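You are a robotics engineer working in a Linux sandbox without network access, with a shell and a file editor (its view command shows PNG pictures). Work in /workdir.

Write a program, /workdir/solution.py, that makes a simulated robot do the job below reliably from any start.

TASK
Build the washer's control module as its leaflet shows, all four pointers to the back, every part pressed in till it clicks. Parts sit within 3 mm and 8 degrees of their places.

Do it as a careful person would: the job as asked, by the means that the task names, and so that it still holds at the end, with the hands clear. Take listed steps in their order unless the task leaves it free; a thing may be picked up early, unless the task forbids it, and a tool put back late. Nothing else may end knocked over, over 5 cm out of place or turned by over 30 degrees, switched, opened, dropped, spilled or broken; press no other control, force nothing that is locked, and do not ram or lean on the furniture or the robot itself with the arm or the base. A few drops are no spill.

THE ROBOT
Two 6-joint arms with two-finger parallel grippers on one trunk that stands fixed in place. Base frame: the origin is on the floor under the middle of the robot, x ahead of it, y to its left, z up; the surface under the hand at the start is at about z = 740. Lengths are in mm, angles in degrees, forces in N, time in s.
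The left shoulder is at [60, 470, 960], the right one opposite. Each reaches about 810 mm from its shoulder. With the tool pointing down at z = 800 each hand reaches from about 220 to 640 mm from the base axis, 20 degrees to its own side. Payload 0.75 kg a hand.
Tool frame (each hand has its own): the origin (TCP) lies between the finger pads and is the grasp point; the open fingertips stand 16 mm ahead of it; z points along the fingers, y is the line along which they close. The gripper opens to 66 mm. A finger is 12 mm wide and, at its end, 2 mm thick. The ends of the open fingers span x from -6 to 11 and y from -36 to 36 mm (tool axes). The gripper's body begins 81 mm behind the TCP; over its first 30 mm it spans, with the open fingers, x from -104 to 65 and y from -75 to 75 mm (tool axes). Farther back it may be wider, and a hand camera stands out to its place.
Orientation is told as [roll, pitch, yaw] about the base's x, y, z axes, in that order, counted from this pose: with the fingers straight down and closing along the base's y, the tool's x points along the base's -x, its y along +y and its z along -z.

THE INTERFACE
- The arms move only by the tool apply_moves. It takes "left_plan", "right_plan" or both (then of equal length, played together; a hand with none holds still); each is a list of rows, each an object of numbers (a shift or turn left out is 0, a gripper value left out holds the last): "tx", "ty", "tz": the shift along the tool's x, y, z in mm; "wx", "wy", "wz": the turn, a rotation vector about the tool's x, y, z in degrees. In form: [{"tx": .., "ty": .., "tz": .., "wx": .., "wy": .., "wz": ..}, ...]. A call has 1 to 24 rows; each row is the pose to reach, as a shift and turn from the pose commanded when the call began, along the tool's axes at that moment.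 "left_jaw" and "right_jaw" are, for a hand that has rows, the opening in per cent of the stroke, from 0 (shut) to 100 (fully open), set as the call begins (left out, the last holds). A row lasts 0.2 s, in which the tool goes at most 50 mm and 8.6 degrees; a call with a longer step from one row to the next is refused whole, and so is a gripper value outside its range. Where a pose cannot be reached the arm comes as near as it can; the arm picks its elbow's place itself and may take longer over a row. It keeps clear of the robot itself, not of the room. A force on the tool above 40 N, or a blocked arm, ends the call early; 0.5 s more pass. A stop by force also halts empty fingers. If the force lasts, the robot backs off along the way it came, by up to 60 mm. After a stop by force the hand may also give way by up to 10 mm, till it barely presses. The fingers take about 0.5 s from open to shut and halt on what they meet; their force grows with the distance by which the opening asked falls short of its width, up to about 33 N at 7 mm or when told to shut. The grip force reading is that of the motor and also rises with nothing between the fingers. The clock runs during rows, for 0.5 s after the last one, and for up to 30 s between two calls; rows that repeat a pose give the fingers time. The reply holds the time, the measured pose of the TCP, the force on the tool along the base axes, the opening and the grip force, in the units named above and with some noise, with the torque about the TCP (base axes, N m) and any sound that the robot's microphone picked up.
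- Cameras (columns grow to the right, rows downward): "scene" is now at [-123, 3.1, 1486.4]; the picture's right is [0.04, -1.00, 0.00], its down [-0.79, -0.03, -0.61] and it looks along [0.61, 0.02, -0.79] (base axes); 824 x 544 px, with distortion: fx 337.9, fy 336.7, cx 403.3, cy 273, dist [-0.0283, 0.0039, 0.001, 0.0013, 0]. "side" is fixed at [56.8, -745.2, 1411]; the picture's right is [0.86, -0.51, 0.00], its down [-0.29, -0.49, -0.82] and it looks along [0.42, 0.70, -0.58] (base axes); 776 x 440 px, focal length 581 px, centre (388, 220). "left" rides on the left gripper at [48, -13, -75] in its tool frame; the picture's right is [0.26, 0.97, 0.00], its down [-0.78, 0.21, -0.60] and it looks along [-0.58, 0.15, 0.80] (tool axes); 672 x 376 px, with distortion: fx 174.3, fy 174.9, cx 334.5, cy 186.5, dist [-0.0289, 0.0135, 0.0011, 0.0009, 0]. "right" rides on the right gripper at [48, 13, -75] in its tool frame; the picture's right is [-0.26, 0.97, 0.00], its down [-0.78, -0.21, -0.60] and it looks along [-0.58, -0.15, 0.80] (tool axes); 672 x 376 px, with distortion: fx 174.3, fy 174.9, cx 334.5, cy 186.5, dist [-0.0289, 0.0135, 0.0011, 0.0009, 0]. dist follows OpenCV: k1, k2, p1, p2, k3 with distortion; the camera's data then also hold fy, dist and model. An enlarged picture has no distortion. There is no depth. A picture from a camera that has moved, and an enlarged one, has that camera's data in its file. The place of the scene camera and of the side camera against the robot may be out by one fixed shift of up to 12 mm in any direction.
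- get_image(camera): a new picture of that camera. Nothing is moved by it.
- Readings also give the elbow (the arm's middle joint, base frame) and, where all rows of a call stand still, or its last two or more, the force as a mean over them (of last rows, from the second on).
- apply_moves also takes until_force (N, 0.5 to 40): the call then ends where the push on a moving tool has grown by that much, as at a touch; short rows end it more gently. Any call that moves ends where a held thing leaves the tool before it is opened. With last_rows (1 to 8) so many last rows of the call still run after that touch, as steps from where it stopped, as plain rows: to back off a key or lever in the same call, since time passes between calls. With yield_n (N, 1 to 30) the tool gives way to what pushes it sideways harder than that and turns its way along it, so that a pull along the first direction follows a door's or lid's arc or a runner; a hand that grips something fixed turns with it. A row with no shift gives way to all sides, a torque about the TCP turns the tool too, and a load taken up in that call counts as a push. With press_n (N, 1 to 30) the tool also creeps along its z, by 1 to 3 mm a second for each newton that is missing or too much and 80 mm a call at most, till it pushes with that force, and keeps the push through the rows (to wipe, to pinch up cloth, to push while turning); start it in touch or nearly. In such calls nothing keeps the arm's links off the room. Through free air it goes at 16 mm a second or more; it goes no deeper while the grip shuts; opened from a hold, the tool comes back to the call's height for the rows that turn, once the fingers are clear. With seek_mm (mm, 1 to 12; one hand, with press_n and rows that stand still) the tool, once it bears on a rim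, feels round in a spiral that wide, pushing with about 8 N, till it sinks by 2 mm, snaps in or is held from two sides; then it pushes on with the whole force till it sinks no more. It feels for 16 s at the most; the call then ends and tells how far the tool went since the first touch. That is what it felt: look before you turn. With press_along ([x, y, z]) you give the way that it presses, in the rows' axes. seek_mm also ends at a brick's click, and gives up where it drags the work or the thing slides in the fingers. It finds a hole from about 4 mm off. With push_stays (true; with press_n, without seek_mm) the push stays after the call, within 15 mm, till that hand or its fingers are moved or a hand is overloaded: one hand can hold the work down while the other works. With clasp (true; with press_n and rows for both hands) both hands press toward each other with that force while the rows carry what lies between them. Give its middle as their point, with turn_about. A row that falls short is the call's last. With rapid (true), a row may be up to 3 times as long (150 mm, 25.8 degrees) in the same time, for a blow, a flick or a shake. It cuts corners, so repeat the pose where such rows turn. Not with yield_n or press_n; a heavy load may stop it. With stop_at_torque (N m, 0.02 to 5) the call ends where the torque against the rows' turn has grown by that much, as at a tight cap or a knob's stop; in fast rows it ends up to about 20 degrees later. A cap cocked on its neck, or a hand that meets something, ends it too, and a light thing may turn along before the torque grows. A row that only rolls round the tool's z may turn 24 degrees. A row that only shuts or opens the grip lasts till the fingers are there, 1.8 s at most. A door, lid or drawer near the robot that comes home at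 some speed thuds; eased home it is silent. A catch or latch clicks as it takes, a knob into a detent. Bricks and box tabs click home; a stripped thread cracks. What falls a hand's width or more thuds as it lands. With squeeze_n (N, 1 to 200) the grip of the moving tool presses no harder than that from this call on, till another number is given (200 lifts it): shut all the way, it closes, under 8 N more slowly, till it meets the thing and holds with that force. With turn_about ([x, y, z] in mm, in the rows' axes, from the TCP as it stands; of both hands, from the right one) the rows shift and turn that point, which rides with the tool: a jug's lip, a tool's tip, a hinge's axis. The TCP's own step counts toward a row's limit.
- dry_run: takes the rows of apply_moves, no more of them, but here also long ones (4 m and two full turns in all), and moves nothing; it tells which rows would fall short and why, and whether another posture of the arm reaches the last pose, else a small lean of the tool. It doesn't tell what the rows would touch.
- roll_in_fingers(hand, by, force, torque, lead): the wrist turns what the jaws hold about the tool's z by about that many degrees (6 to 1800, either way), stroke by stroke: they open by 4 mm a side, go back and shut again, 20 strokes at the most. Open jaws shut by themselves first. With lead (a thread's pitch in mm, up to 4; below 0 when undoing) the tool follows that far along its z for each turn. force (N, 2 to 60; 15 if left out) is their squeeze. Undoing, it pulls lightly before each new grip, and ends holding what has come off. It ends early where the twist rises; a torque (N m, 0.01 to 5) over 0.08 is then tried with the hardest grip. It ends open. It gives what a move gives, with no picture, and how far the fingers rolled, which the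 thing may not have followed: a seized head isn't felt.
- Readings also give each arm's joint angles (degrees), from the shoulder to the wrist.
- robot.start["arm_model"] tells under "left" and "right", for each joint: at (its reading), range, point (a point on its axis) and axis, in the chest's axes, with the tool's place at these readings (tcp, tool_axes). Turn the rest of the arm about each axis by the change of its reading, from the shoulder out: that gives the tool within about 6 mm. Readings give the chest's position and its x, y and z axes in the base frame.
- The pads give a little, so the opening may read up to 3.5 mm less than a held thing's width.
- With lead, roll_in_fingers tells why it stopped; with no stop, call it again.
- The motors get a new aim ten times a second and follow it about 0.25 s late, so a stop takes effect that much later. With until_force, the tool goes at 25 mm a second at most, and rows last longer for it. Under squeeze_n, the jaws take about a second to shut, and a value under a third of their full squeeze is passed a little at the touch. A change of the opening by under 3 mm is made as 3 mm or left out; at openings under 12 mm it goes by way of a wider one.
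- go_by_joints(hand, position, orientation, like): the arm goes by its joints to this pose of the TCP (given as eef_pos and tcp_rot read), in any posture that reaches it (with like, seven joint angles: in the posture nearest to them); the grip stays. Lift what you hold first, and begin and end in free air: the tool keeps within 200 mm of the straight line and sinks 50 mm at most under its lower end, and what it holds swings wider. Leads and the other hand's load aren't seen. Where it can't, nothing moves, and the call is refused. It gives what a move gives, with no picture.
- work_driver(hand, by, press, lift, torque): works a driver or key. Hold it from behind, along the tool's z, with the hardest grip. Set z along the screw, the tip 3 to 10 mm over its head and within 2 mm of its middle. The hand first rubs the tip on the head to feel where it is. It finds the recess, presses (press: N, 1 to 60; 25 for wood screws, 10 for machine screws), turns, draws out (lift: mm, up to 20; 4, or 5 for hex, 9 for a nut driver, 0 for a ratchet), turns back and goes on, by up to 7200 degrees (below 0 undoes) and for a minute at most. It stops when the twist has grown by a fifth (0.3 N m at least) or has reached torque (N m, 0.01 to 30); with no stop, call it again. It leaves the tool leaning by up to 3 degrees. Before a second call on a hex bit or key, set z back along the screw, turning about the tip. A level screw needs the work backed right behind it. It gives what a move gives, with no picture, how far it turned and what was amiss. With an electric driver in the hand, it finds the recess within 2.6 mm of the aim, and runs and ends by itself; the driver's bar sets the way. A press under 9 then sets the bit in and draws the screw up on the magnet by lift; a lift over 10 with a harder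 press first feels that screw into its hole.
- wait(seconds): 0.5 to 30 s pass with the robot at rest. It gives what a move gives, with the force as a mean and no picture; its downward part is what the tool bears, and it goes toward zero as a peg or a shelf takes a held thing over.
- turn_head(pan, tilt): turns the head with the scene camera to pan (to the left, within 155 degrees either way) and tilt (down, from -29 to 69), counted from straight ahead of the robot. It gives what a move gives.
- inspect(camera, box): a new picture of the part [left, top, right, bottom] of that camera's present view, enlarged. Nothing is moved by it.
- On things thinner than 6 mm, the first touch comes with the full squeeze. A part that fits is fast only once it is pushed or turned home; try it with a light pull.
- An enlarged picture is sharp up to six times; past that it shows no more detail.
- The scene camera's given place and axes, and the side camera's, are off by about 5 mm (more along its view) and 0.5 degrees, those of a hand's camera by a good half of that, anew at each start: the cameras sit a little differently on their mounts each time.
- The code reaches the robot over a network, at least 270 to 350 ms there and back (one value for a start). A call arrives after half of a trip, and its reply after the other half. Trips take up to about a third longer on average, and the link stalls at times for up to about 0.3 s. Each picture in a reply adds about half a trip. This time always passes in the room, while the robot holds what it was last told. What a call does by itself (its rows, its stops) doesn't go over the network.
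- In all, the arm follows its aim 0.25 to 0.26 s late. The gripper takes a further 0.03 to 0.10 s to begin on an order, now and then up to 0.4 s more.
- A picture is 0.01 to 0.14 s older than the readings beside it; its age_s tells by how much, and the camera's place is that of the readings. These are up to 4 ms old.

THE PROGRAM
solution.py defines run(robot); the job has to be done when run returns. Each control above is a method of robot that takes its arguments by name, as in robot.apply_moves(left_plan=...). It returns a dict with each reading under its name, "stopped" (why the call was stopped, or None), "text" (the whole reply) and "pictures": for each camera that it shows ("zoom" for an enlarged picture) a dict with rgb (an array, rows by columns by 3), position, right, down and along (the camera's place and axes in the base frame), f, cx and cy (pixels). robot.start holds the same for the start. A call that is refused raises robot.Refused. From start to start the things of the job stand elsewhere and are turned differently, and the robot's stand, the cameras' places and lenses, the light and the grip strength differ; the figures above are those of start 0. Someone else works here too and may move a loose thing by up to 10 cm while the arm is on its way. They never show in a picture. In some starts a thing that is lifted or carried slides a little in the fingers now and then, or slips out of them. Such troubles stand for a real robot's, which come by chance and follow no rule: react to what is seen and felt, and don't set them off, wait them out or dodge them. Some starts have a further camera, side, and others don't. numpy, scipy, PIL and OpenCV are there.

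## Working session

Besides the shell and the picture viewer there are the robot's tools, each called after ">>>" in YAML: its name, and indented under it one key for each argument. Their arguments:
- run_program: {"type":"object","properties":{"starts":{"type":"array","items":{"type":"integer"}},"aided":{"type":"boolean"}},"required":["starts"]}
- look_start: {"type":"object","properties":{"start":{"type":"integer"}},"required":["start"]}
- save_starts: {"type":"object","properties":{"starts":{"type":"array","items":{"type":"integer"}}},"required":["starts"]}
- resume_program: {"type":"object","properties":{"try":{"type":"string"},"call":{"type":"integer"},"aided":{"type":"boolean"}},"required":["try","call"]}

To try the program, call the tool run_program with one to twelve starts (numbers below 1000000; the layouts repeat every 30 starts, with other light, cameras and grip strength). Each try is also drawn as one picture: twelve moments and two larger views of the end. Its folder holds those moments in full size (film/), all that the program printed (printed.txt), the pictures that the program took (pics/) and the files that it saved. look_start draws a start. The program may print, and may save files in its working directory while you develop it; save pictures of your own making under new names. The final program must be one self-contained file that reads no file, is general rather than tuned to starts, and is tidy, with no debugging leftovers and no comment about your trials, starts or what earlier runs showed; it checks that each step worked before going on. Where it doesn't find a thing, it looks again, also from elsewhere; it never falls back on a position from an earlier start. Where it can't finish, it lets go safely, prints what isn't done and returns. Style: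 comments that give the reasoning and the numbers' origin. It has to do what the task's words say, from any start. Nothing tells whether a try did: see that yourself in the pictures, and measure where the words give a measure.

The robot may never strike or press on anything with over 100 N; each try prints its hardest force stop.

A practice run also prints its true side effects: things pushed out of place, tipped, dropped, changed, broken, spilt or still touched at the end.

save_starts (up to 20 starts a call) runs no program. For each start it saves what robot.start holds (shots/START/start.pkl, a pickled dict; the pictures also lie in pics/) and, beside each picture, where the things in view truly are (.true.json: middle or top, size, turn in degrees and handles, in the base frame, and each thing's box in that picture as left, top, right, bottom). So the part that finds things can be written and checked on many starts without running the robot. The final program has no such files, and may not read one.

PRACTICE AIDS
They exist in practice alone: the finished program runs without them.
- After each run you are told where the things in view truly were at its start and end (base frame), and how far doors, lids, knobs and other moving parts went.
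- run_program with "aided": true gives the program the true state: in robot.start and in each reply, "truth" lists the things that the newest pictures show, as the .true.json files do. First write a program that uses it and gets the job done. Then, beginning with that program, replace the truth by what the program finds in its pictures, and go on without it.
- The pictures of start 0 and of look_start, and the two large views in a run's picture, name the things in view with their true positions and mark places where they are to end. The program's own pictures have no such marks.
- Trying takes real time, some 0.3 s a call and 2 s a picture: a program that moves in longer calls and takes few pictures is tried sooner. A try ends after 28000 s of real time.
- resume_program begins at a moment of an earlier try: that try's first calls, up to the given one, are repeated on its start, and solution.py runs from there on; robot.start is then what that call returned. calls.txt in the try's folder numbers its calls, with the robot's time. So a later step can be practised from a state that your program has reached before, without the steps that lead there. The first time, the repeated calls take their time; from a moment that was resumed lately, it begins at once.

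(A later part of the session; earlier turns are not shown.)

```bash
cd /workdir; grep -n "PLACE\|PLAN\|TROUBLE\|NO WAY\|FAILED\|FETCH\|DRAG\|SLID\|pressed\|punched\|forgets\|berth\|Error" runs/030_start8/log.txt | cut -c1-175 | sed -n 1,150p
```

```text
28:berth 18.1 [-60.  36.   0.   0.   0.   0.]
34:  PLAN[65 188s] pick fuse right 12.5 at [-104.  -53.    5.] lean 15>15 close Y tip [0.  0.  8.5] -> mat [ -43. -217.    5.]
50:  PLAN[77 230s] held fuse right 11.3 at [-104.  -53.    5.] lean 15>15 close Y tip [ 0.4 -0.1  8.7] -> mat [ -43. -217.    5.]
57:  DRAG housing left 3.0 70.59687687930892 0.016598015917180072
82:PLACE[110 289s cpu 65 real 445] main board (37.0, 0.0, 15.7)
83:  PLAN[110 289s] pick main board left 0.0 at [ 36. 230.  23.] lean 5>5 close Y tip [ 0.  0. 11.] -> housing [-24.  36.  16.]
100:  PLAN[121 311s] held main board left 0.0 at [ 36. 230.  23.] lean 5>5 close Y tip [ 1.4 -0.1 11.5] -> housing [-24.  36.  16.]
117:    pressed True [-1.21  0.5   0.31  0.29  0.38  0.01]
123:PLACE[138 340s cpu 67 real 509] knob board (-37.0, 0.0, 15.7)
124:  PLAN[138 340s] pick knob board right 2.7 at [  36. -230.   17.] lean 25>25 close X tip [-14.  -16.    4.8] -> housing [-99.  36.  16.]
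140:  PLAN[149 363s] held knob board right 0.5 at [  36. -230.   17.] lean 25>25 close X tip [-14.  -14.8   5. ] -> housing [-99.  36.  16.]
164:    pressed False [-2.33 -0.52  4.9   2.11  0.29  1.22]
185:    punched False
186:TROUBLE the left arm was stopped: stopped in row 5 (left hand): the force on the tool passed its limit at 41 N (the readings are from after the stop); the commanded pose i
192:PLACE[200 453s cpu 70 real 697] knob board (-37.0, 0.0, 15.7)
213:    punched False
214:TROUBLE the left arm was stopped: stopped in row 7 (left hand): the force on the tool passed its limit at 40 N (the readings are from after the stop); the commanded pose i
220:PLACE[229 511s cpu 72 real 771] knob board (-37.0, 0.0, 15.7)
240:    punched False
247:TROUBLE the knob board does not stand in its seat as it should
254:PLACE[258 568s cpu 73 real 852] knob board (-37.0, 0.0, 15.7)
255:  PLAN[258 568s] pick knob board left 1.4 at [-99.  36.  22.] lean 1>0 close X tip [ 2.  16.   5.2] -> housing [-100.   36.   16.]
271:  PLAN[268 589s] held knob board left 0.0 at [-99.  36.  22.] lean 1>0 close X tip [ 1.9 16.6  5.3] -> housing [-100.   36.   16.]
288:    pressed True [-0.72  0.9  -0.08  0.17  0.32 -0.1 ]
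298:PLACE[293 624s cpu 76 real 942] clip (0.0, 62.0, 16.1)
299:  PLAN[293 624s] pick clip left 5.0 at [-181.  -76.    7.] lean 50>45 close X tip [ 0.  0. 12.] -> housing [-62.  98.  16.]
318:  PLAN[308 660s] held clip left 1.3 at [-181.  -76.    6.] lean 51>45 close X tip [-0.  -0.2 12.8] -> housing [-62.  98.  16.]
342:    pressed False [ 0.72  1.3   0.63 -0.31  1.15  1.06]
360:    punched True
361:PLACE[343 726s cpu 83 real 1089] clip (0.0, -62.0, 16.1)
362:  PLAN[343 726s] pick clip left 12.9 at [-164.   30.    7.] lean 19>20 close X tip [ 0.  0. 10.] -> mat [-149.  -90.    7.]
378:  PLAN[355 750s] held clip left 11.9 at [-163.   30.    7.] lean 20>21 close X tip [ 0.  -2.5  9.7] -> mat [-149.  -90.    7.]
385:  PLAN[364 772s] pick clip right 3.4 at [-157.  -91.    7.] lean 50>45 close X tip [ 0.  0. 10.] -> housing [-61. -26.  16.]
401:  PLAN[378 801s] held clip right 0.8 at [-157.  -92.    6.] lean 52>44 close X tip [-0.1 -0.2 11.6] -> housing [-61. -26.  16.]
422:    pressed True [-0.02 -0.14 -0.45 -0.85 -0.92 -0.79]
432:PLACE[408 848s cpu 90 real 1255] blue relay (6.0, 30.0, 10.5)
433:  PLAN[408 848s] pick blue relay left 4.6 at [-162.  323.    8.] lean 37>53 close Y tip [ 0.  0. 13.] -> main board [-19.  66.  26.]
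450:  PLAN[420 872s] held blue relay left 3.2 at [-161.  323.    7.] lean 40>51 close Y tip [-0.8 -0.1 12.9] -> main board [-19.  66.  26.]
468:    pressed False [ 0.47  0.5   2.86 -1.19  1.07 -0.62]
487:    punched True
488:PLACE[452 936s cpu 92 real 1381] blue relay (6.0, -30.0, 10.5)
489:  PLAN[452 936s] pick blue relay left 6.1 at [-101.  278.    8.] lean 37>53 close Y tip [ 3.  0. 16.] -> main board [-19.   6.  26.]
505:  PLAN[464 959s] held blue relay left 1.8 at [-100.  278.    7.] lean 38>52 close Y tip [ 3.7 -0.5 18.5] -> main board [-19.   6.  26.]
527:    hold SLID 0.91 [-7.2 -0.1  6.2  0.7 28.9  1.6] w -13 lead 45 open 18.5 TRUTH err [ 0.1 -0.3  0.3] tilt 29/29 TRUTH err [-4.2 -0.2 -5.1] tilt 1/29
529:    pressed False [ 2.01  0.04  3.84 -0.32 28.91  0.63]
548:    punched False
569:    punched False
586:    punched False
593:TROUBLE the blue relay does not stand in its seat as it should
598:forgets blue relay -0.6338278956547188 1.0
600:PLACE[550 1142s cpu 99 real 1631] blue relay (6.0, -30.0, 10.5)
618:  PLAN[580 1252s] pick blue relay left 12.9 at [-71.  18.  24.] lean 32>0 close X tip [ 0.  0. 13.] -> mat [ 40. 232.  10.]
623:  PLAN[585 1272s] pick blue relay left 12.0 at [-68.  18.  21.] lean 25>30 close X tip [-0. -3. 10.] -> mat [ 33. 215.  10.]
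637:TROUBLE the fingers missed the blue relay
644:  PLAN[606 1309s] pick blue relay left 11.6 at [-70.  19.  21.] lean 23>30 close X tip [ 0.  0. 10.] -> mat [ 33. 215.  10.]
648:  FETCH blue relay left 7.1 [-71.34  18.96  18.3 ] lean 0 28.290176256618068
671:PLACE[632 1357s cpu 110 real 1820] blue relay (6.0, -30.0, 10.5)
672:  PLAN[632 1357s] pick blue relay left 3.6 at [-173.  177.    8.] lean 45>45 close Y tip [ 0.  0. 13.] -> main board [-29.   8.  26.]
686:TROUBLE the fingers missed the blue relay
692:PLACE[653 1392s cpu 112 real 1850] blue relay (6.0, -30.0, 10.5)
693:  PLAN[653 1392s] pick blue relay left 4.3 at [-172.  175.    7.] lean 38>53 close Y tip [ 0.  0. 13.] -> main board [-29.   8.  26.]
711:  PLAN[666 1421s] held blue relay left 3.2 at [-172.  176.    5.] lean 37>52 close Y tip [ 1.1  0.3 13. ] -> main board [-29.   8.  26.]
752:    pressed True [-2.01 -1.04  0.48 -2.29  0.94 -0.05]
758:PLACE[705 1490s cpu 116 real 2040] black relay (6.0, 58.0, 10.5)
759:  PLAN[705 1490s] pick black relay left 7.2 at [-104.  342.    8.] lean 38>53 close Y tip [ 3.  0. 13.] -> main board [-27.  97.  26.]
774:  PLAN[716 1512s] held black relay left 3.6 at [-104.  342.    7.] lean 41>51 close Y tip [ 1.8 -0.  12.7] -> main board [-27.  97.  26.]
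796:    hold SLID 0.83 [ -1.9 -10.    9.5 -89.7  -1.4  -2.7] w 29 lead 2 open 18.5 TRUTH err [1.7 4.  3.1] tilt 92/7 TRUTH err [-0.2  0.2 -0.5] tilt 2/7
801:TROUBLE the left arm fell short
802:TROUBLE in recovery the left arm was stopped: stopped in row 4 (left hand): the force on the tool passed its limit at 57 N (the readings are from after the stop); the comm
810:  PLAN[752 1571s] held black relay left 10.6 at [-189.  469.  233.] lean 2>35 close Z tip [ 4.2 -3.3 10.1] -> mat [-157.  325.    8.]
812:    hold SLID 0.86 [-0.3 10.2 10.3 90.9 -0.8  0.5] w 43 lead 12 open 18.5 TRUTH err [-0.9  0.1 -2.2] tilt 90/81 TRUTH err [ 3.3  4.3 -1.8] tilt 90/81
818:  DRAG knob board left 1.4 19.983946042804465 9.923619951630073
835:    hold SLID 0.91 [-1.2  0.9  0.   0.7  0.9 -4.8] w 57 lead 525 open 20.9  
838:    hold SLID 0.91 [-2.2  1.3  0.4  0.1  1.  -8.1] w -1 lead 592 open 21.6  
853:PLACE[787 1642s cpu 131 real 2300] black relay (6.0, 58.0, 10.5)
854:  PLAN[787 1642s] pick black relay left 5.1 at [-155.  314.    8.] lean 45>45 close Y tip [ 3.  0. 13.] -> main board [ 1. 87. 31.]
870:  PLAN[798 1669s] held black relay left 2.6 at [-157.  313.    7.] lean 46>46 close Y tip [ 2.  -0.2 12.8] -> main board [ 1. 87. 31.]
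889:    pressed False [-0.1  -1.74  2.07 -1.63  1.09  0.17]
912:    punched False
913:TROUBLE the left arm was stopped: stopped in row 7 (left hand): the force on the tool passed its limit at 47 N (the readings are from after the stop); the commanded pose i
926:PLACE[848 1765s cpu 137 real 2487] black relay (6.0, 58.0, 10.5)
948:    punched False
949:TROUBLE the left arm was stopped: stopped in row 5 (left hand): the force on the tool passed its limit at 40 N (the readings are from after the stop); the commanded pose i
962:PLACE[875 1811s cpu 139 real 2568] black relay (6.0, 58.0, 10.5)
981:    punched False
982:TROUBLE the left arm was stopped: stopped in row 5 (left hand): the force on the tool passed its limit at 41 N (the readings are from after the stop); the commanded pose i
995:PLACE[901 1859s cpu 140 real 2646] black relay (6.0, -58.0, 10.5)
996:  PLAN[901 1859s] pick black relay left 8.6 at [-61. 234.   8.] lean 38>53 close Y tip [ 3. -0. 16.] -> main board [-12. -27.  26.]
1013:  PLAN[914 1889s] held black relay left 3.5 at [-61. 234.   9.] lean 39>53 close Y tip [ 3.9 -0.3 15.6] -> main board [-12. -27.  26.]
1030:    hold SLID 0.88 [-6.6  0.1  4.2  0.8 18.2  0.9] w -5 lead 44 open 18.5 TRUTH err [ 7.5 -2.7 -0.6] tilt 19/18 TRUTH err [ 2.9 -1.9 -4.5] tilt 4/18
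1032:    pressed False [ 0.72 -0.25  4.18 -2.23 17.96 -0.57]
1054:    punched False
1055:TROUBLE the left arm was stopped: stopped in row 5 (left hand): the force on the tool passed its limit at 40 N (the readings are from after the stop); the commanded pose 
1067:PLACE[961 1980s cpu 146 real 2844] black relay (6.0, -58.0, 10.5)
1086:    punched False
1087:TROUBLE the left arm was stopped: stopped in row 5 (left hand): the force on the tool passed its limit at 40 N (the readings are from after the stop); the commanded pose 
1099:PLACE[985 2024s cpu 149 real 2917] black relay (6.0, -58.0, 10.5)
1121:    punched False
1122:TROUBLE the left arm was stopped: stopped in row 5 (left hand): the force on the tool passed its limit at 40 N (the readings are from after the stop); the commanded pose 
1134:PLACE[1012 2073s cpu 152 real 2998] black relay (6.0, -58.0, 10.5)
1141:TROUBLE the black relay does not stand in its seat as it should
1154:  PLAN[1024 2094s] pick black relay left 10.5 at [-13. -26.  37.] lean 44>45 close X tip [ 0.  0. 10.] -> mat [ -5. 215.  10.]
1158:TROUBLE a black relay is not where it was
1170:PLACE[1036 2114s cpu 158 real 3036] black relay (6.0, 58.0, 10.5)
1177:TROUBLE the black relay does not stand in its seat as it should
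1182:forgets black relay 0.16871318536173102 1.0
1190:PLACE[1048 2133s cpu 161 real 3055] black relay (6.0, 58.0, 10.5)
1193:  FETCH black relay left inf [182.93  -2.97   4.86] lean 0 30.43139538608081
1194:NO WAY black relay 1
1195:  FETCH yellow key left 6.4 [136.23 -21.68  -2.16] lean 48 18.728069290918256
1215:forgets black relay -0.4936704242395005 0.9940047961630696
1223:PLACE[1075 2196s cpu 170 real 3116] black relay (6.0, -58.0, 10.5)
1229:  PLAN[1084 2237s] pick black relay left 9.7 at [ 0. 96. 43.] lean 1>0 close X tip [ 0.  0. 10.] -> mat [ -5. 215.  10.]
1245:  PLAN[1096 2282s] held black relay left 9.4 at [ 1. 93. 45.] lean 3>1 close X tip [-0.2  0.4  9.1] -> mat [ -5. 215.  10.]
1253:  PLAN[1105 2304s] pick black relay left 2.4 at [ -1. 224.  10.] lean 37>50 close X tip [ 0.  3. 13.] -> main board [-12. -25.  26.]
1257:  PLAN[1108 2312s] pick black relay left 13.0 at [ -2. 222.  11.] lean 43>45 close X tip [0. 3. 7.] -> mat [  2. 232.  10.]
1273:    hold SLID 0.98 [  0.9   0.2  18.5 179.3  -0.2  -1.2] w 37 lead 5 open 14.9 TRUTH err [11.3 -4.  -4.8] tilt 3/1 TRUTH err [12.2 -4.3  1.7] tilt 178/1
1275:  PLAN[1120 2337s] held black relay left 10.3 at [ -2. 222.  12.] lean 136>44 close X tip [-0.8 -3.5 11. ] -> mat [ -5. 215.  10.]
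1277:    hold SLID 1.00 [-0.7 -2.1  4.4 -0.2  0.3 -0.2] w 19 lead 27 open 14.9 TRUTH err [11.7 -3.5  0.1] tilt 90/87 TRUTH err [12.3 -7.9 -2.1] tilt 90/87
1283:  PLAN[1129 2359s] pick black relay left 2.4 at [ -5. 226.  10.] lean 37>50 close X tip [-0. -3. 13.] -> main board [-12. -25.  26.]
1297:  PLAN[1139 2383s] held black relay left 2.2 at [ -4. 226.  10.] lean 34>52 close X tip [-0.  -2.6 13.1] -> main board [-12. -25.  26.]
1398:    hold SLID 0.91 [ 0.1 -3.6  1.9 -2.8  0.   0.1] w 34 lead 8 open 14.9 TRUTH err [ 7.4 -1.5  1.6] tilt 3/13 TRUTH err [ 7.1 -4.8 -0.4] tilt 0/13
1400:  PLAN[1224 2531s] held black relay left 3.2 at [ -4. 226.  10.] lean 34>53 close X tip [-0.1 -0.3 10.9] -> main board [-10. -30.  26.]
1402:    hold SLID 0.91 [ 0.2 -3.6  1.8 -3.5 -0.   0.1] w 18 lead 37 open 14.9 TRUTH err [ 7.2 -2.1  1.5] tilt 3/12 TRUTH err [ 6.8 -5.3 -0.3] tilt 0/12
1420:    hold SLID 0.91 [ 0.  -3.1  1.5 -5.8 -0.1  0.2] w 36 lead 10 open 14.9 TRUTH err [ 7.4 -3.8  1.4] tilt 5/15 TRUTH err [ 7.  -6.3 -0.1] tilt 0/15
1422:  PLAN[1240 2558s] held black relay left 5.0 at [ -4. 226.  10.] lean 31>56 close X tip [-0.  -1.4 11.2] -> main board [ -9. -34.  26.]
1424:    hold SLID 0.90 [-0.  -3.1  1.8 -4.7 -0.   0.1] w 19 lead 30 open 14.9 TRUTH err [ 7.8 -3.3  1.5] tilt 2/12 TRUTH err [ 7.4 -6.  -0.2] tilt 3/12
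1442:    hold SLID 0.93 [-0.3 -3.2  3.  -0.9  0.2  2.2] w 19 lead 22 open 14.9 TRUTH err [ 7.5 -3.5  2.7] tilt 1/16 TRUTH err [ 6.7 -6.6 -0.2] tilt 2/16
1444:  PLAN[1256 2586s] held black relay left 2.3 at [ -4. 226.  10.] lean 36>51 close X tip [ 0.2 -0.3  9.8] -> main board [ -8. -42.  26.]
1446:    hold SLID 0.93 [-0.2 -3.7  3.6  0.9  0.3  2.3] w 17 lead 35 open 14.9 TRUTH err [ 7.7 -3.   2.7] tilt 1/20 TRUTH err [ 6.7 -6.6 -1. ] tilt 2/20
1448:  PLAN[1258 2589s] held black relay left 9.3 at [ -4. 226.  10.] lean 37>38 close X tip [0.2 0.5 9.3] -> mat [-150.   97.   10.]
1450:    hold SLID 0.90 [-0.5 -1.9  1.6 -5.7 -0.7  0.2] w 24 lead 12 open 14.9 TRUTH err [ 9.8 -1.1 -2.5] tilt 97/109 TRUTH err [10.5  0.4 -3.8] tilt 91/109
1467:  PLAN[1274 2614s] pick black relay left 1.7 at [-157.   89.   10.] lean 45>42 close X tip [ 0.  0. 10.] -> main board [ -4. -50.  26.]
1481:    hold SLID 1.00 [ 0.7  0.1 -1.   2.  -2.1 -0.5] w 25 lead 13 open 14.9 TRUTH err [ 9.5  0.5 -0.5] tilt 89/90 TRUTH err [ 9.1 -0.5 -0.7] tilt 91/90
1483:  PLAN[1284 2642s] held black relay left 0.7 at [-156.   91.    9.] lean 48>40 close X tip [-0.2  0.7 11.6] -> main board [ -4. -50.  26.]
1601:    if time.time()-T0>LIMIT: raise RuntimeError('out of real time')
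1603:RuntimeError: out of real time
```

```bash
cd /workdir; sed -n '141,247p' runs/030_start8/log.txt | grep -v "follow\|shot\|settle" | cut -c1-150
```

```text
    hold 0.92 [-0.1 -0.2 -0.1 -0.1  0.1 -0. ] w 475 lead -56 open 13.7  
    locate housing 0.95 [-0.14  0.26  0.05  0.06  0.03  0.05]
    try (0, 0) [-0.67  0.22 12.58] F [-4. -4. -2.] top 8.6
      dip [-2.07 -0.53  7.44] F [-7. -9.  2.]
      push 4 0 [-2.21 -0.93  6.89] F [-4. -6.  4.]
      push 7 1.5 [-2.3  -0.83  6.72] F [-2. -5.  7.]
      push 11 2 [-2.49 -0.96  6.42] F [-4. -6. 10.]
      push 15 0 [-2.25 -0.93  6.18] F [ 6.  7. 18.]
      push 18 0 [-2.3  -0.92  6.16] F [-1. -2. 18.]
      push 18 2 [-2.43 -0.94  6.13] F [ 1.  1. 17.]
      push 18 3 [-2.15 -1.43  1.56] F [ 3.  2. 17.]
    hold 0.92 [-0.1  0.3  1.9  2.7 -0.6  0.6] w 451 lead -55 open 13.7  
    pressed False [-2.33 -0.52  4.9   2.11  0.29  1.22]
    punch left lean 0 price 0.0
    locate housing 0.97 [-0.64 -0.64 -0.41  0.1  -0.14 -0.1 ]
    in seat 0.92 [-1.34 -0.03  3.5   1.75  2.31  1.03] 
      touch [-1.67 -0.28  5.35] [-4.  5.  8.]
      press 8 0 [-1.52 -0.43  5.34] [-4.  6. 13.]
      press 15 0 [-1.42 -0.33  5.14] [ 3. -2. 21.]
      press 21 0 [-1.29 -0.25  5.24] [ 3. -3. 25.]
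      press 26 0 [-1.27 -0.17  5.25] [ 1. -1. 29.]
      press 26 2 [-1.28 -0.32  5.14] [ 4. -3. 30.]
      press 30 2 [-1.33 -0.1   5.23] [ 4. -2. 32.]
      press 30 4 [-1.25 -0.28  5.12] [ 4. -2. 36.]
    punched False
TROUBLE the left arm was stopped: stopped in row 5 (left hand): the force on the tool passed its limit at 41 N (the readings are from after the stop);
SURVEY 200 missing {}
PLACE[200 453s cpu 70 real 697] knob board (-37.0, 0.0, 15.7)
    punch left lean 0 price 0.0
    locate housing 0.93 [ 0.26 -0.04  0.04  0.02  0.18 -0.11]
    in seat 0.94 [-1.3   0.1   4.31  2.79  0.8   0.94] 
      touch [-1.44  0.09  4.64] [-2.  2.  7.]
      press 8 0 [-1.35  0.06  4.55] [-1. -0. 11.]
      press 15 0 [-1.25  0.16  4.55] [-0. -0. 16.]
      press 21 0 [-1.12  0.16  4.45] [ 3. -2. 25.]
      press 26 0 [-1.14  0.39  4.54] [-2.  2. 24.]
      press 26 2 [-1.1   0.25  4.41] [ 3. -5. 31.]
      press 30 2 [-1.11  0.44  4.43] [ 5. -5. 34.]
      press 30 4 [-1.07  0.37  4.46] [ 4. -5. 36.]
    punched False
TROUBLE the left arm was stopped: stopped in row 7 (left hand): the force on the tool passed its limit at 40 N (the readings are from after the stop);
SURVEY 229 missing {}
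PLACE[229 511s cpu 72 real 771] knob board (-37.0, 0.0, 15.7)
    punch left lean 0 price 0.0
    locate housing 0.96 [ 0.26 -0.2   0.03 -0.09  0.05 -0.15]
    in seat 0.90 [-1.15 -0.23  3.22  1.63  2.12  1.11] 
      touch [-0.57 -0.21  4.83] [-7.  5.  8.]
      press 8 0 [-0.38 -0.33  4.84] [-4.  2. 13.]
      press 15 0 [-0.38 -0.22  4.74] [-1.  1. 18.]
      press 21 0 [-0.15 -0.25  4.65] [ 2. -2. 27.]
      press 26 0 [-0.58  0.17  4.74] [-0.  1. 22.]
      press 26 2 [-0.29  0.01  4.62] [ 5. -4. 29.]
      press 30 2 [-0.42  0.15  4.66] [ 5. -3. 31.]
      press 30 4 [-0.49  0.14  4.65] [ 7. -7. 32.]
      press 34 3 [-0.41  0.07  4.65] [ 1. -1. 34.]
    punched False
    punch left lean 0 price 0.0
    locate housing 0.96 [ 0.02  0.16  0.34 -0.03  0.07  0.05]
    in seat 0.94 [ 0.17  0.08  0.84  0.19 -0.76 -0.09] 
TROUBLE the knob board does not stand in its seat as it should
```

```bash
cd /workdir; sed -n '505,593p;774,803p' runs/030_start8/log.txt | grep -v "follow\|shot\|settle" | cut -c1-150
```

```text
  PLAN[464 959s] held blue relay left 1.8 at [-100.  278.    7.] lean 38>52 close Y tip [ 3.7 -0.5 18.5] -> main board [-19.   6.  26.]
    hold 0.94 [ 0.3  0.4 -0.8  0.1 -0.5  0.2] w 85 lead -15 open 18.5 TRUTH err [-0.7 -0.4  0. ] tilt 1/1 
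    locate main board 0.89 [-0.4   0.26  0.05  0.01 -0.24 -0.04]
    try (0, 0) [-1.39  0.13 11.61] F [-2.  2. -0.] top 8.0
      dip [-1.08 -0.    8.08] F [-2.  1.  4.]
      push 4 0 [-1.25 -0.03  7.69] F [-3.  1.  7.]
      push 7 1.5 [0.19 0.03 6.38] F [-3.  3.  8.]
      push 11 2 [ 3.36 -0.37  3.87] F [-2. -0. 12.]
      push 15 0 [ 5.73 -0.37  2.13] F [ 1. -2. 12.]
      push 18 0 [ 6.85 -0.3   1.23] F [-0. -2. 14.]
      push 18 2 [ 9.42 -0.3  -3.  ] F [-7.  2. 18.]
    hold SLID 0.91 [-7.2 -0.1  6.2  0.7 28.9  1.6] w -13 lead 45 open 18.5 TRUTH err [ 0.1 -0.3  0.3] tilt 29/29 TRUTH err [-4.2 -0.2 -5.1] tilt 1/29
    pressed False [ 2.01  0.04  3.84 -0.32 28.91  0.63]
    punch left lean 8 price 0.7
    locate main board 0.88 [ 0.68  0.07 -0.63  0.07  0.1   0.15]
    in seat 0.82 [-0.84 -0.01 -0.97  0.3   1.03 -0.26] TRUTH err [ 5.6 -0.  -3.5] tilt 1/29
      touch [-0.21  2.06  2.71] [-5.  5.  3.]
      press 8 0 [0.17 2.59 1.78] [ 4. -2.  6.]
      press 15 0 [ 2.12  5.32 -2.03] [ 9. -5. 10.]
      press 21 0 [ 3.24  6.51 -3.67] [ 2.  1. 14.]
      press 26 0 [ 3.24  6.52 -3.77] [ 9. -4. 22.]
      press 26 2 [  0.83  11.56 -17.43] [13. -6. 16.]
    punched False
    punch left lean 8 price 0.7
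    locate main board 0.85 [-10.24   2.21  -0.21   0.12   1.2   -1.92]
    in seat 0.63 [ 1.41 -0.73  5.71 -4.65 -3.75 -0.97] TRUTH err [5.  0.1 2.5] tilt 7/31
      touch [1.28 2.35 2.65] [-6.  4.  2.]
      press 8 0 [2.08 3.48 0.42] [-2.  3.  6.]
      press 15 0 [ 3.58  4.79 -1.88] [ 8. -4. 10.]
      press 21 0 [ 2.09  5.2  -2.61] [ 2.  0. 15.]
      press 26 0 [ 2.2   5.21 -2.62] [ 5. -3. 21.]
      press 26 2 [ -7.04   9.11 -20.68] [ 4. -5. 17.]
    punched False
    punch left lean 4 price 0.4
    locate main board 0.88 [ 0.53 -0.05  0.34  0.01 -0.09 -0.04]
    in seat 0.73 [-2.44 -0.24 -0.41  1.07  4.26  0.56] TRUTH err [41.  -7.9  9.1] tilt 4/120
      touch [ 0.72  0.51 -1.49] [-7.  8.  1.]
      press 8 0 [ -1.87   3.41 -14.38] [-5.  4.  1.]
    punched False
    punch left lean 4 price 0.5
    locate main board 0.91 [-0.08  0.14 -0.08  0.12  0.05  0.14]
    in seat 0.57 [-2.23  0.27 -0.17 -4.04  3.53 -0.34] TRUTH err [40.9 -8.8  8.9] tilt 5/120
TROUBLE the blue relay does not stand in its seat as it should
  PLAN[716 1512s] held black relay left 3.6 at [-104.  342.    7.] lean 41>51 close Y tip [ 1.8 -0.  12.7] -> main board [-27.  97.  26.]
    hold 0.89 [ 0.3  0.1  0.  -0.1 -0.4 -0.2] w 68 lead -11 open 18.5 TRUTH err [ 0.1 -0.1 -0.2] tilt 2/1 
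    locate main board 0.88 [ 0.3  -0.24  0.16 -0.13 -0.33 -0.01]
    try (0, 0) [-1.    0.89 10.61] F [-2.  2.  0.] top 8.0
      dip [-0.74 -0.07  7.45] F [-3.  3.  4.]
      push 4 0 [-0.73  0.1   6.74] F [-2.  2.  6.]
      push 7 1.5 [-0.36 -0.03  5.64] F [-4.  1. 10.]
      push 11 2 [-0.1  -0.11  5.15] F [-3.  1. 12.]
      push 15 0 [-0.05 -0.15  5.07] F [ 0. -1. 14.]
      push 18 0 [-0.04 -0.24  4.97] F [-0.  0. 16.]
      push 18 2 [ 0.6  -0.13  3.31] F [-1.  0. 19.]
      push 18 3 [ 1.32 -0.28  2.23] F [-3.  1. 18.]
    hold SLID 0.83 [ -1.9 -10.    9.5 -89.7  -1.4  -2.7] w 29 lead 2 open 18.5 TRUTH err [1.7 4.  3.1] tilt 92/7 TRUTH err [-0.2  0.2 -0.5] tilt 2/7
      up [  0.85 -17.76  20.93] F [ 0. -1. -4.]
TROUBLE the left arm fell short
TROUBLE in recovery the left arm was stopped: stopped in row 4 (left hand): the force on the tool passed its limit at 57 N (the readings are from afte
```

```bash
cd /workdir; sed -n '803,1135p' runs/030_start8/log.txt | grep  "follows\|search\|in seat\|locate\|heard\|touch\|press 30 2\|SURVEY\|pressed" | cut -c1-140; ls runs/030_start8 | grep survey.jpg | tr '\n' ' '
```

```text
follows tray 0.96 [ 0.02  0.02 -0.06 -0.01  0.02 -0.  ]
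follows housing 0.44 [ 5.3   3.65  0.05 -0.02  0.13 -1.59]
   search 0.92 [30.86 -0.89  1.87  2.66 -0.55 -8.07]
SURVEY 752 missing {}
    locate knob board 0.92 [-1.07 -0.42  1.93 -0.05  0.05 -0.01]
    locate knob board 0.91 [-0.02 -0.04  1.92  0.02  0.1  -0.03]
follows tray 0.96 [-7.56  3.02 -0.06 -0.01  0.02  1.02]
follows housing 0.91 [ 7.56 -2.   -0.55 -2.5   0.27 -1.08]
SURVEY 787 missing {}
    locate main board 0.88 [ 0.45  1.73 -0.6  -0.74  0.11  0.24]
    pressed False [-0.1  -1.74  2.07 -1.63  1.09  0.17]
    locate main board 0.87 [ 0.81 -0.71 -1.53 -2.06 -0.03 -0.63]
    in seat 0.86 [ 1.17 -1.73  6.97  3.38 -1.14  0.8 ] TRUTH err [ 8.7 -4.   1.4] tilt 3/0
      touch [-0.53  3.81  6.12] [-6.  4. 10.]
      press 30 2 [-0.99  5.04  6.12] [ 8. -5. 35.]
follows tray 0.96 [ 0.05 -0.   -0.07 -0.02  0.02 -0.01]
follows housing 0.81 [-1.25 -0.88 -0.19 -1.24  0.22  1.25]
SURVEY 848 missing {}
    locate main board 0.90 [ 1.12 -0.23 -2.51 -1.74  0.32 -0.92]
    in seat 0.75 [ 0.86 -0.06  4.98 -0.97  0.29 -0.01] TRUTH err [ 9.3 -6.3 -1.3] tilt 2/0
      touch [-2.29  2.21  6.97] [-6.  5.  7.]
      press 30 2 [-3.02  3.66  6.53] [ 1.  0. 27.]
follows tray 0.95 [-0.    0.03 -0.07 -0.02  0.01 -0.01]
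follows housing 0.79 [-1.37 -0.14 -0.19 -1.    0.21  1.13]
SURVEY 875 missing {}
    locate main board 0.88 [ 1.4  -0.77 -2.56 -1.45 -0.01 -1.51]
    in seat 0.65 [ 2.22  0.07  3.36 -0.95  1.71 -0.25] TRUTH err [ 8.1 -7.4 -2.7] tilt 3/0
      touch [-3.29  0.27  6.49] [-1. -0. 13.]
      press 30 2 [-3.69  1.55  6.26] [ 2. -2. 28.]
follows tray 0.95 [-0.01  0.07 -0.07 -0.02  0.01 -0.01]
follows housing 0.81 [-1.36 -0.68 -0.3  -1.46  0.23  1.15]
SURVEY 901 missing {}
    locate main board 0.85 [ 0.65 -0.02 -2.37 -2.3  -0.12 -0.59]
    pressed False [ 0.72 -0.25  4.18 -2.23 17.96 -0.57]
    locate main board 0.86 [ 0.39  0.64 -1.05 -0.76  0.17 -0.71]
    in seat 0.76 [ 1.1   0.06  0.05 -0.2  -4.59 -0.33] TRUTH err [ 9.2 -2.8 -3.7] tilt 5/18
      touch [0.66 0.47 4.59] [-1.  3.  7.]
      press 30 2 [1.91 0.91 4.12] [ 6. -5. 33.]
follows tray 0.96 [-0.02  0.14 -0.07 -0.02  0.01 -0.  ]
follows housing 0.78 [-1.36 -0.43 -0.18 -0.98  0.22  1.53]
SURVEY 961 missing {}
    locate main board 0.87 [ 1.07 -0.46 -0.9  -1.13  0.19 -1.4 ]
    in seat 0.86 [-0.41 -0.01  6.9  -0.87 -4.27 -0.4 ] TRUTH err [ 9.6 -3.9  4.7] tilt 5/12
      touch [1.9  1.14 2.61] [ 3. -2.  8.]
      press 30 2 [2.43 2.22 2.23] [ 6. -6. 35.]
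follows tray 0.96 [-0.02  0.14 -0.07 -0.02  0.01 -0.  ]
follows housing 0.80 [-1.07 -0.31 -0.09 -1.25  0.17  1.1 ]
SURVEY 985 missing {}
    locate main board 0.79 [ 0.36 -0.24 -0.83 -1.13  0.18 -0.32]
    in seat 0.80 [ 1.32  0.19  0.06  2.13 -6.27 -1.59] TRUTH err [ 8.3 -3.1 -2.1] tilt 6/12
      touch [1.61 2.42 2.63] [0. 1. 6.]
      press 30 2 [1.71 2.88 2.51] [ 1. -2. 27.]
follows tray 0.96 [-0.08  0.2  -0.07 -0.02  0.01 -0.  ]
follows housing 0.79 [-0.62  0.38 -0.15 -1.05  0.2   0.49]
SURVEY 1012 missing {}
s0010_survey.jpg s0065_survey.jpg s0110_survey.jpg s0200_survey.jpg s0229_survey.jpg s0258_survey.jpg s0293_survey.jpg s0408_survey.jpg s0550_survey.jpg s0606_survey.jpg s0632_survey.jpg s0653_survey.jpg s0752_survey.jpg s0787_survey.jpg s0848_survey.jpg s0875_survey.jpg s0901_survey.jpg s0961_survey.jpg s0985_survey.jpg s1012_survey.jpg s1024_survey.jpg s1036_survey.jpg s1048_survey.jpg s1075_survey.jpg s1274_survey.jpg 
```

```bash
cd /workdir; grep -n "PLACE\|PLAN\|TROUBLE\|NO WAY\|FAILED\|FETCH\|DRAG\|SLID\|pressed\|punched\|forgets\|berth\|Error\|search" runs/030_start11/log.txt | cut -c1-165 | sed -n 1,95p
```

```text
28:berth 16.5 [-105.  -18.    0.    0.    0.    0.]
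34:  PLAN[65 197s] pick blue relay right 9.8 at [-102.   35.    8.] lean 30>30 close Y tip [ 0.  0. 10.] -> mat [ -36. -277.    8.]
52:  PLAN[79 243s] held blue relay right 9.2 at [-103.   36.    7.] lean 33>32 close Y tip [-1.  -0.1  9.7] -> mat [ -43. -280.    8.]
59:  DRAG housing left 3.6 107.22511993327761 0.03073041540205851
88:PLACE[120 329s cpu 72 real 512] main board (37.0, 0.0, 15.7)
89:  PLAN[120 329s] pick main board left 0.3 at [ 36. 230.  23.] lean 15>15 close Y tip [-3.  0. 11.] -> housing [-65. -15.  16.]
104:  PLAN[131 358s] held main board left 0.2 at [ 36. 230.  23.] lean 15>15 close Y tip [-2.9  0.1 11.3] -> housing [-65. -15.  16.]
121:    pressed True [-1.85  0.95  0.16  0.85  0.42  0.45]
127:PLACE[148 389s cpu 74 real 586] knob board (-37.0, 0.0, 15.7)
128:  PLAN[148 389s] pick knob board right 1.4 at [  36. -230.   17.] lean 5>5 close X tip [ 2.  16.   5.3] -> housing [-140.  -16.   16.]
144:  PLAN[161 421s] held knob board right 0.0 at [  35. -230.   17.] lean 5>5 close X tip [ 2.1 15.8  5.6] -> housing [-140.  -16.   16.]
159:    pressed True [-0.74 -1.08 -0.52 -0.49  0.18 -0.03]
169:PLACE[184 455s cpu 77 real 667] clip (0.0, 62.0, 16.1)
170:  PLAN[184 455s] pick clip right 12.6 at [ -19. -184.    7.] lean 20>20 close X tip [ 0.  0. 10.] -> mat [  39. -231.    7.]
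184:  PLAN[194 484s] held clip right 11.3 at [ -21. -184.    5.] lean 22>20 close X tip [-0.  -0.8 10.6] -> mat [  39. -231.    7.]
191:  PLAN[203 506s] pick clip right 4.1 at [  33. -225.    7.] lean 50>45 close X tip [ 0.  0. 12.] -> housing [-106.   47.   16.]
208:  PLAN[215 530s] held clip right 0.9 at [  31. -223.    7.] lean 51>45 close X tip [ 0.1  0.4 13. ] -> housing [-106.   47.   16.]
228:    pressed True [-0.27  0.55  0.17  0.04 -1.51 -1.49]
234:PLACE[235 568s cpu 87 real 810] clip (0.0, -62.0, 16.1)
235:  PLAN[235 568s] pick clip right 12.0 at [-193. -323.    7.] lean 20>20 close X tip [ 0.  0. 10.] -> mat [  39. -231.    7.]
251:  PLAN[246 589s] held clip right 10.7 at [-192. -324.    6.] lean 20>19 close X tip [-0.  -0.5 11.1] -> mat [  39. -231.    7.]
258:  PLAN[253 605s] pick clip right 3.4 at [  32. -225.    7.] lean 50>45 close X tip [ 0.  0. 10.] -> housing [-103.  -77.   16.]
272:  PLAN[262 622s] held clip right 0.8 at [  32. -225.    6.] lean 52>44 close X tip [-0.  -0.7 11.8] -> housing [-103.  -77.   16.]
291:    pressed True [ 0.01 -0.11 -0.29 -0.41 -0.94 -0.64]
301:PLACE[289 665s cpu 93 real 955] blue relay (6.0, 30.0, 10.5)
302:  PLAN[289 665s] pick blue relay right 3.5 at [ -43. -270.    8.] lean 45>45 close Y tip [ 0.  0. 13.] -> main board [-62.  16.  26.]
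320:  PLAN[302 694s] held blue relay right 2.4 at [ -43. -270.    7.] lean 45>45 close Y tip [ 0.6 -0.1 12.6] -> main board [-62.  16.  26.]
341:    pressed False [-0.01  0.12  3.2   0.68  2.03  1.69]
362:    punched True
363:PLACE[343 790s cpu 96 real 1128] blue relay (6.0, -30.0, 10.5)
364:  PLAN[343 790s] pick blue relay left 11.8 at [ 99. 289.   8.] lean 30>30 close Y tip [ 0.  0. 10.] -> mat [33. 80.  8.]
382:  PLAN[358 824s] held blue relay left 10.9 at [ 99. 289.   7.] lean 32>30 close Y tip [-0.  -0.3 10.2] -> mat [33. 80.  8.]
389:  PLAN[365 840s] pick blue relay left 3.5 at [33. 90.  8.] lean 45>45 close Y tip [ 0.  0. 13.] -> main board [-61. -45.  26.]
404:  PLAN[375 858s] held blue relay left 2.5 at [34. 89.  8.] lean 45>45 close Y tip [-0.7 -0.  12.3] -> main board [-61. -45.  26.]
428:    pressed False [ 0.5  -1.11  0.75 -0.4   2.13 -0.27]
446:    punched True
447:PLACE[412 937s cpu 100 real 1330] black relay (6.0, 58.0, 10.5)
448:  PLAN[412 937s] pick black relay left 5.1 at [-17. 268.   8.] lean 45>45 close Y tip [ 3.  0. 13.] -> main board [-64.  44.  26.]
465:  PLAN[425 965s] held black relay left 2.5 at [-17. 268.   8.] lean 46>45 close Y tip [ 2.5 -0.3 13.7] -> main board [-64.  44.  26.]
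487:    pressed False [ 0.36 -0.39  1.2  -2.71  1.27 -0.67]
505:    punched True
506:PLACE[460 1036s cpu 103 real 1479] black relay (6.0, -58.0, 10.5)
507:  PLAN[460 1036s] pick black relay left 5.4 at [-177.  291.    8.] lean 38>52 close Y tip [ 3.  0. 13.] -> main board [-61. -71.  26.]
526:  PLAN[474 1063s] held black relay left 3.9 at [-177.  291.    8.] lean 38>53 close Y tip [ 2.8 -0.2 12.6] -> main board [-61. -71.  26.]
547:    hold SLID 0.90 [ 0.1  9.8 10.1 90.2 -0.5  0.8] w 48 lead 4 open 18.5 TRUTH err [ 0.1 -4.3  4.2] tilt 88/4 TRUTH err [ 0.3 -0.3  0.3] tilt 3/4
551:TROUBLE the left arm's way leads out of its reach
553:TROUBLE in recovery the left arm was stopped: stopped in row 6 (left hand): the arm was blocked; the commanded pose is now the measured one
558:   search 0.27 [ -60.76 -136.71   -0.03    0.58   -0.87  174.46]
561:  PLAN[510 1124s] held black relay left 12.0 at [-194.  515.  230.] lean 4>37 close Z tip [3.3 2.5 9.8] -> mat [43. 90.  8.]
563:TROUBLE the left arm fell short
569:   search 0.28 [ -62.85 -138.4    -0.15    0.25   -0.73  170.84]
575:  PLAN[522 1153s] held black relay left 12.0 at [-190.  516.  232.] lean 3>37 close Z tip [3.3 2.5 9.8] -> mat [43. 90.  8.]
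577:    hold SLID 0.68 [ -0.4   4.7  -0.1   0.5   0.1 -61.4] w -40 lead 36 open 18.5 TRUTH err [ 5.7 -6.   6.8] tilt 90/4 TRUTH err [  5.6 -10.7   7.2] tilt 90/4
579:  PLAN[524 1172s] held black relay left 8.9 at [-190.  516.  232.] lean 61>8 close Z tip [3.6 2.2 9.9] -> mat [ -5. 215.  10.]
581:    hold SLID 0.98 [ -5.    1.7  -0.5   0.3  -0.  -31.8] w -3 lead 32 open 18.5 TRUTH err [ 0.5 -4.9  4.4] tilt 90/33 TRUTH err [-4.4 -4.4  2.7] tilt 90/33
583:  PLAN[526 1179s] held black relay left 10.8 at [-190.  516.  232.] lean 93>40 close Z tip [ 7.   5.  10.4] -> mat [43. 90. 10.]
590:PLACE[534 1199s cpu 128 real 1789] black relay (6.0, -58.0, 10.5)
591:  PLAN[534 1199s] pick black relay left 9.2 at [37. 88. 10.] lean 15>15 close X tip [ 0.  0. 10.] -> mat [  2. 232.  10.]
595:  PLAN[538 1213s] pick black relay left 11.9 at [34. 86. 11.] lean 40>45 close X tip [0. 3. 7.] -> mat [-12. 218.  10.]
599:  PLAN[540 1219s] pick black relay left 15.3 at [38. 87. 11.] lean 44>45 close Y tip [ 0. -0.  7.] -> mat [-12. 218.   8.]
612:    hold SLID 0.72 [-0.5  0.7 -3.3  0.3  0.4 -0.1] w 8 lead 29 open 18.5 TRUTH err [ 2.5 -2.3  4.8] tilt 177/1 TRUTH err [ 3.1 -2.6  1.5] tilt 177/1
614:  PLAN[551 1248s] held black relay left 13.7 at [35. 86. 11.] lean 42>46 close Y tip [ 0.3 -0.6 10.3] -> mat [-12. 218.   8.]
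616:    hold SLID 0.71 [-1.2  0.4 -4.1 -2.3 14.6  0.6] w 12 lead 8 open 18.5 TRUTH err [-1.4 -3.8 -1.7] tilt 104/88 TRUTH err [ 2.  -1.2 -1.3] tilt 90/88
618:  PLAN[553 1254s] held black relay left 18.4 at [35. 86. 11.] lean 28>60 close Y tip [-1.7 -0.8 11. ] -> mat [ -5. 235.   8.]
620:    hold SLID 0.72 [-1.   0.5 -3.8 -2.6 14.3  0.7] w 7 lead 30 open 18.5 TRUTH err [ 3.7  4.4 -2.7] tilt 89/103 TRUTH err [ 2.9  0.7 -1.2] tilt 75/103
624:TROUBLE the left arm fell short
629:   search 0.28 [ -62.6  -138.52   -0.17    0.02   -0.41  170.81]
635:  PLAN[570 1286s] held black relay left 17.2 at [-191.  516.  235.] lean 3>60 close Y tip [-1.8 -1.  10.7] -> mat [-157.  260.    8.]
637:    hold SLID 0.73 [-1.2  0.4 -4.1 -3.  14.3  0.8] w 3 lead 35 open 18.5 TRUTH err [ 1.6 -4.2 -2.6] tilt 90/102 TRUTH err [ 2.5 -0.1 -1.3] tilt 76/102
643:PLACE[578 1315s cpu 143 real 1931] black relay (6.0, -58.0, 10.5)
644:  PLAN[578 1315s] pick black relay left 5.4 at [-156.  268.    8.] lean 37>52 close Y tip [-3.  0. 13.] -> main board [-61. -71.  26.]
648:  PLAN[581 1323s] pick black relay left 5.4 at [-156.  265.    7.] lean 36>52 close Y tip [-3.  0. 13.] -> main board [-61. -71.  26.]
662:  PLAN[591 1346s] held black relay left 3.8 at [-155.  266.    7.] lean 41>52 close Y tip [-2.  -0.1 13.2] -> main board [-61. -71.  26.]
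667:TROUBLE the main board is not where it was
672:   search 0.27 [-51.96  92.48   0.12   0.12  -0.05   2.05]
677:  PLAN[607 1370s] held black relay left 11.4 at [-190.  515.  232.] lean 4>37 close Y tip [-2.1 -0.1 13.3] -> mat [33. 80.  8.]
684:PLACE[614 1398s cpu 158 real 2025] black relay (6.0, -58.0, 10.5)
685:  PLAN[614 1398s] pick black relay left 5.4 at [32. 89.  8.] lean 37>52 close Y tip [-3.  0. 13.] -> main board [-61. -71.  26.]
704:  PLAN[628 1424s] held black relay left 6.1 at [32. 89.  7.] lean 35>53 close Y tip [-0.5 -0.2 13.3] -> main board [-61. -71.  26.]
709:TROUBLE the main board is not where it was
714:   search 0.27 [-51.9   92.58   0.09   0.25  -0.04   2.09]
719:  PLAN[644 1449s] held black relay left 11.4 at [-192.  515.  234.] lean 4>36 close Y tip [ 0.4  0.1 13. ] -> mat [33. 80.  8.]
726:PLACE[651 1478s cpu 175 real 2126] black relay (6.0, -58.0, 10.5)
727:  PLAN[651 1478s] pick black relay left 5.4 at [33. 90.  8.] lean 37>52 close Y tip [-3.  0. 13.] -> main board [-61. -71.  26.]
742:  PLAN[661 1496s] held black relay left 3.9 at [33. 91.  7.] lean 35>53 close Y tip [-2.5 -0.2 13.4] -> main board [-61. -71.  26.]
747:TROUBLE the main board is not where it was
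752:   search 0.27 [-51.81  92.46   0.03   0.09  -0.12   2.09]
758:  PLAN[676 1519s] held black relay left 11.4 at [-190.  516.  232.] lean 4>36 close Y tip [-2.3 -0.1 13.2] -> mat [33. 80.  8.]
765:PLACE[683 1548s cpu 190 real 2211] black relay (6.0, -58.0, 10.5)
766:  PLAN[683 1548s] pick black relay left 5.4 at [33. 90.  8.] lean 37>52 close Y tip [-3.  0. 13.] -> main board [-61. -71.  26.]
780:  PLAN[692 1566s] held black relay left 3.8 at [34. 91.  7.] lean 36>52 close Y tip [-3.2 -0.3 12.6] -> main board [-61. -71.  26.]
785:TROUBLE the main board is not where it was
790:   search 0.27 [-51.95  92.47   0.09   0.13  -0.07   2.05]
796:  PLAN[707 1589s] held black relay left 11.4 at [-189.  516.  232.] lean 4>37 close Y tip [-3.  -0.3 12.4] -> mat [33. 80.  8.]
803:PLACE[715 1619s cpu 206 real 2302] black relay (6.0, -58.0, 10.5)
```

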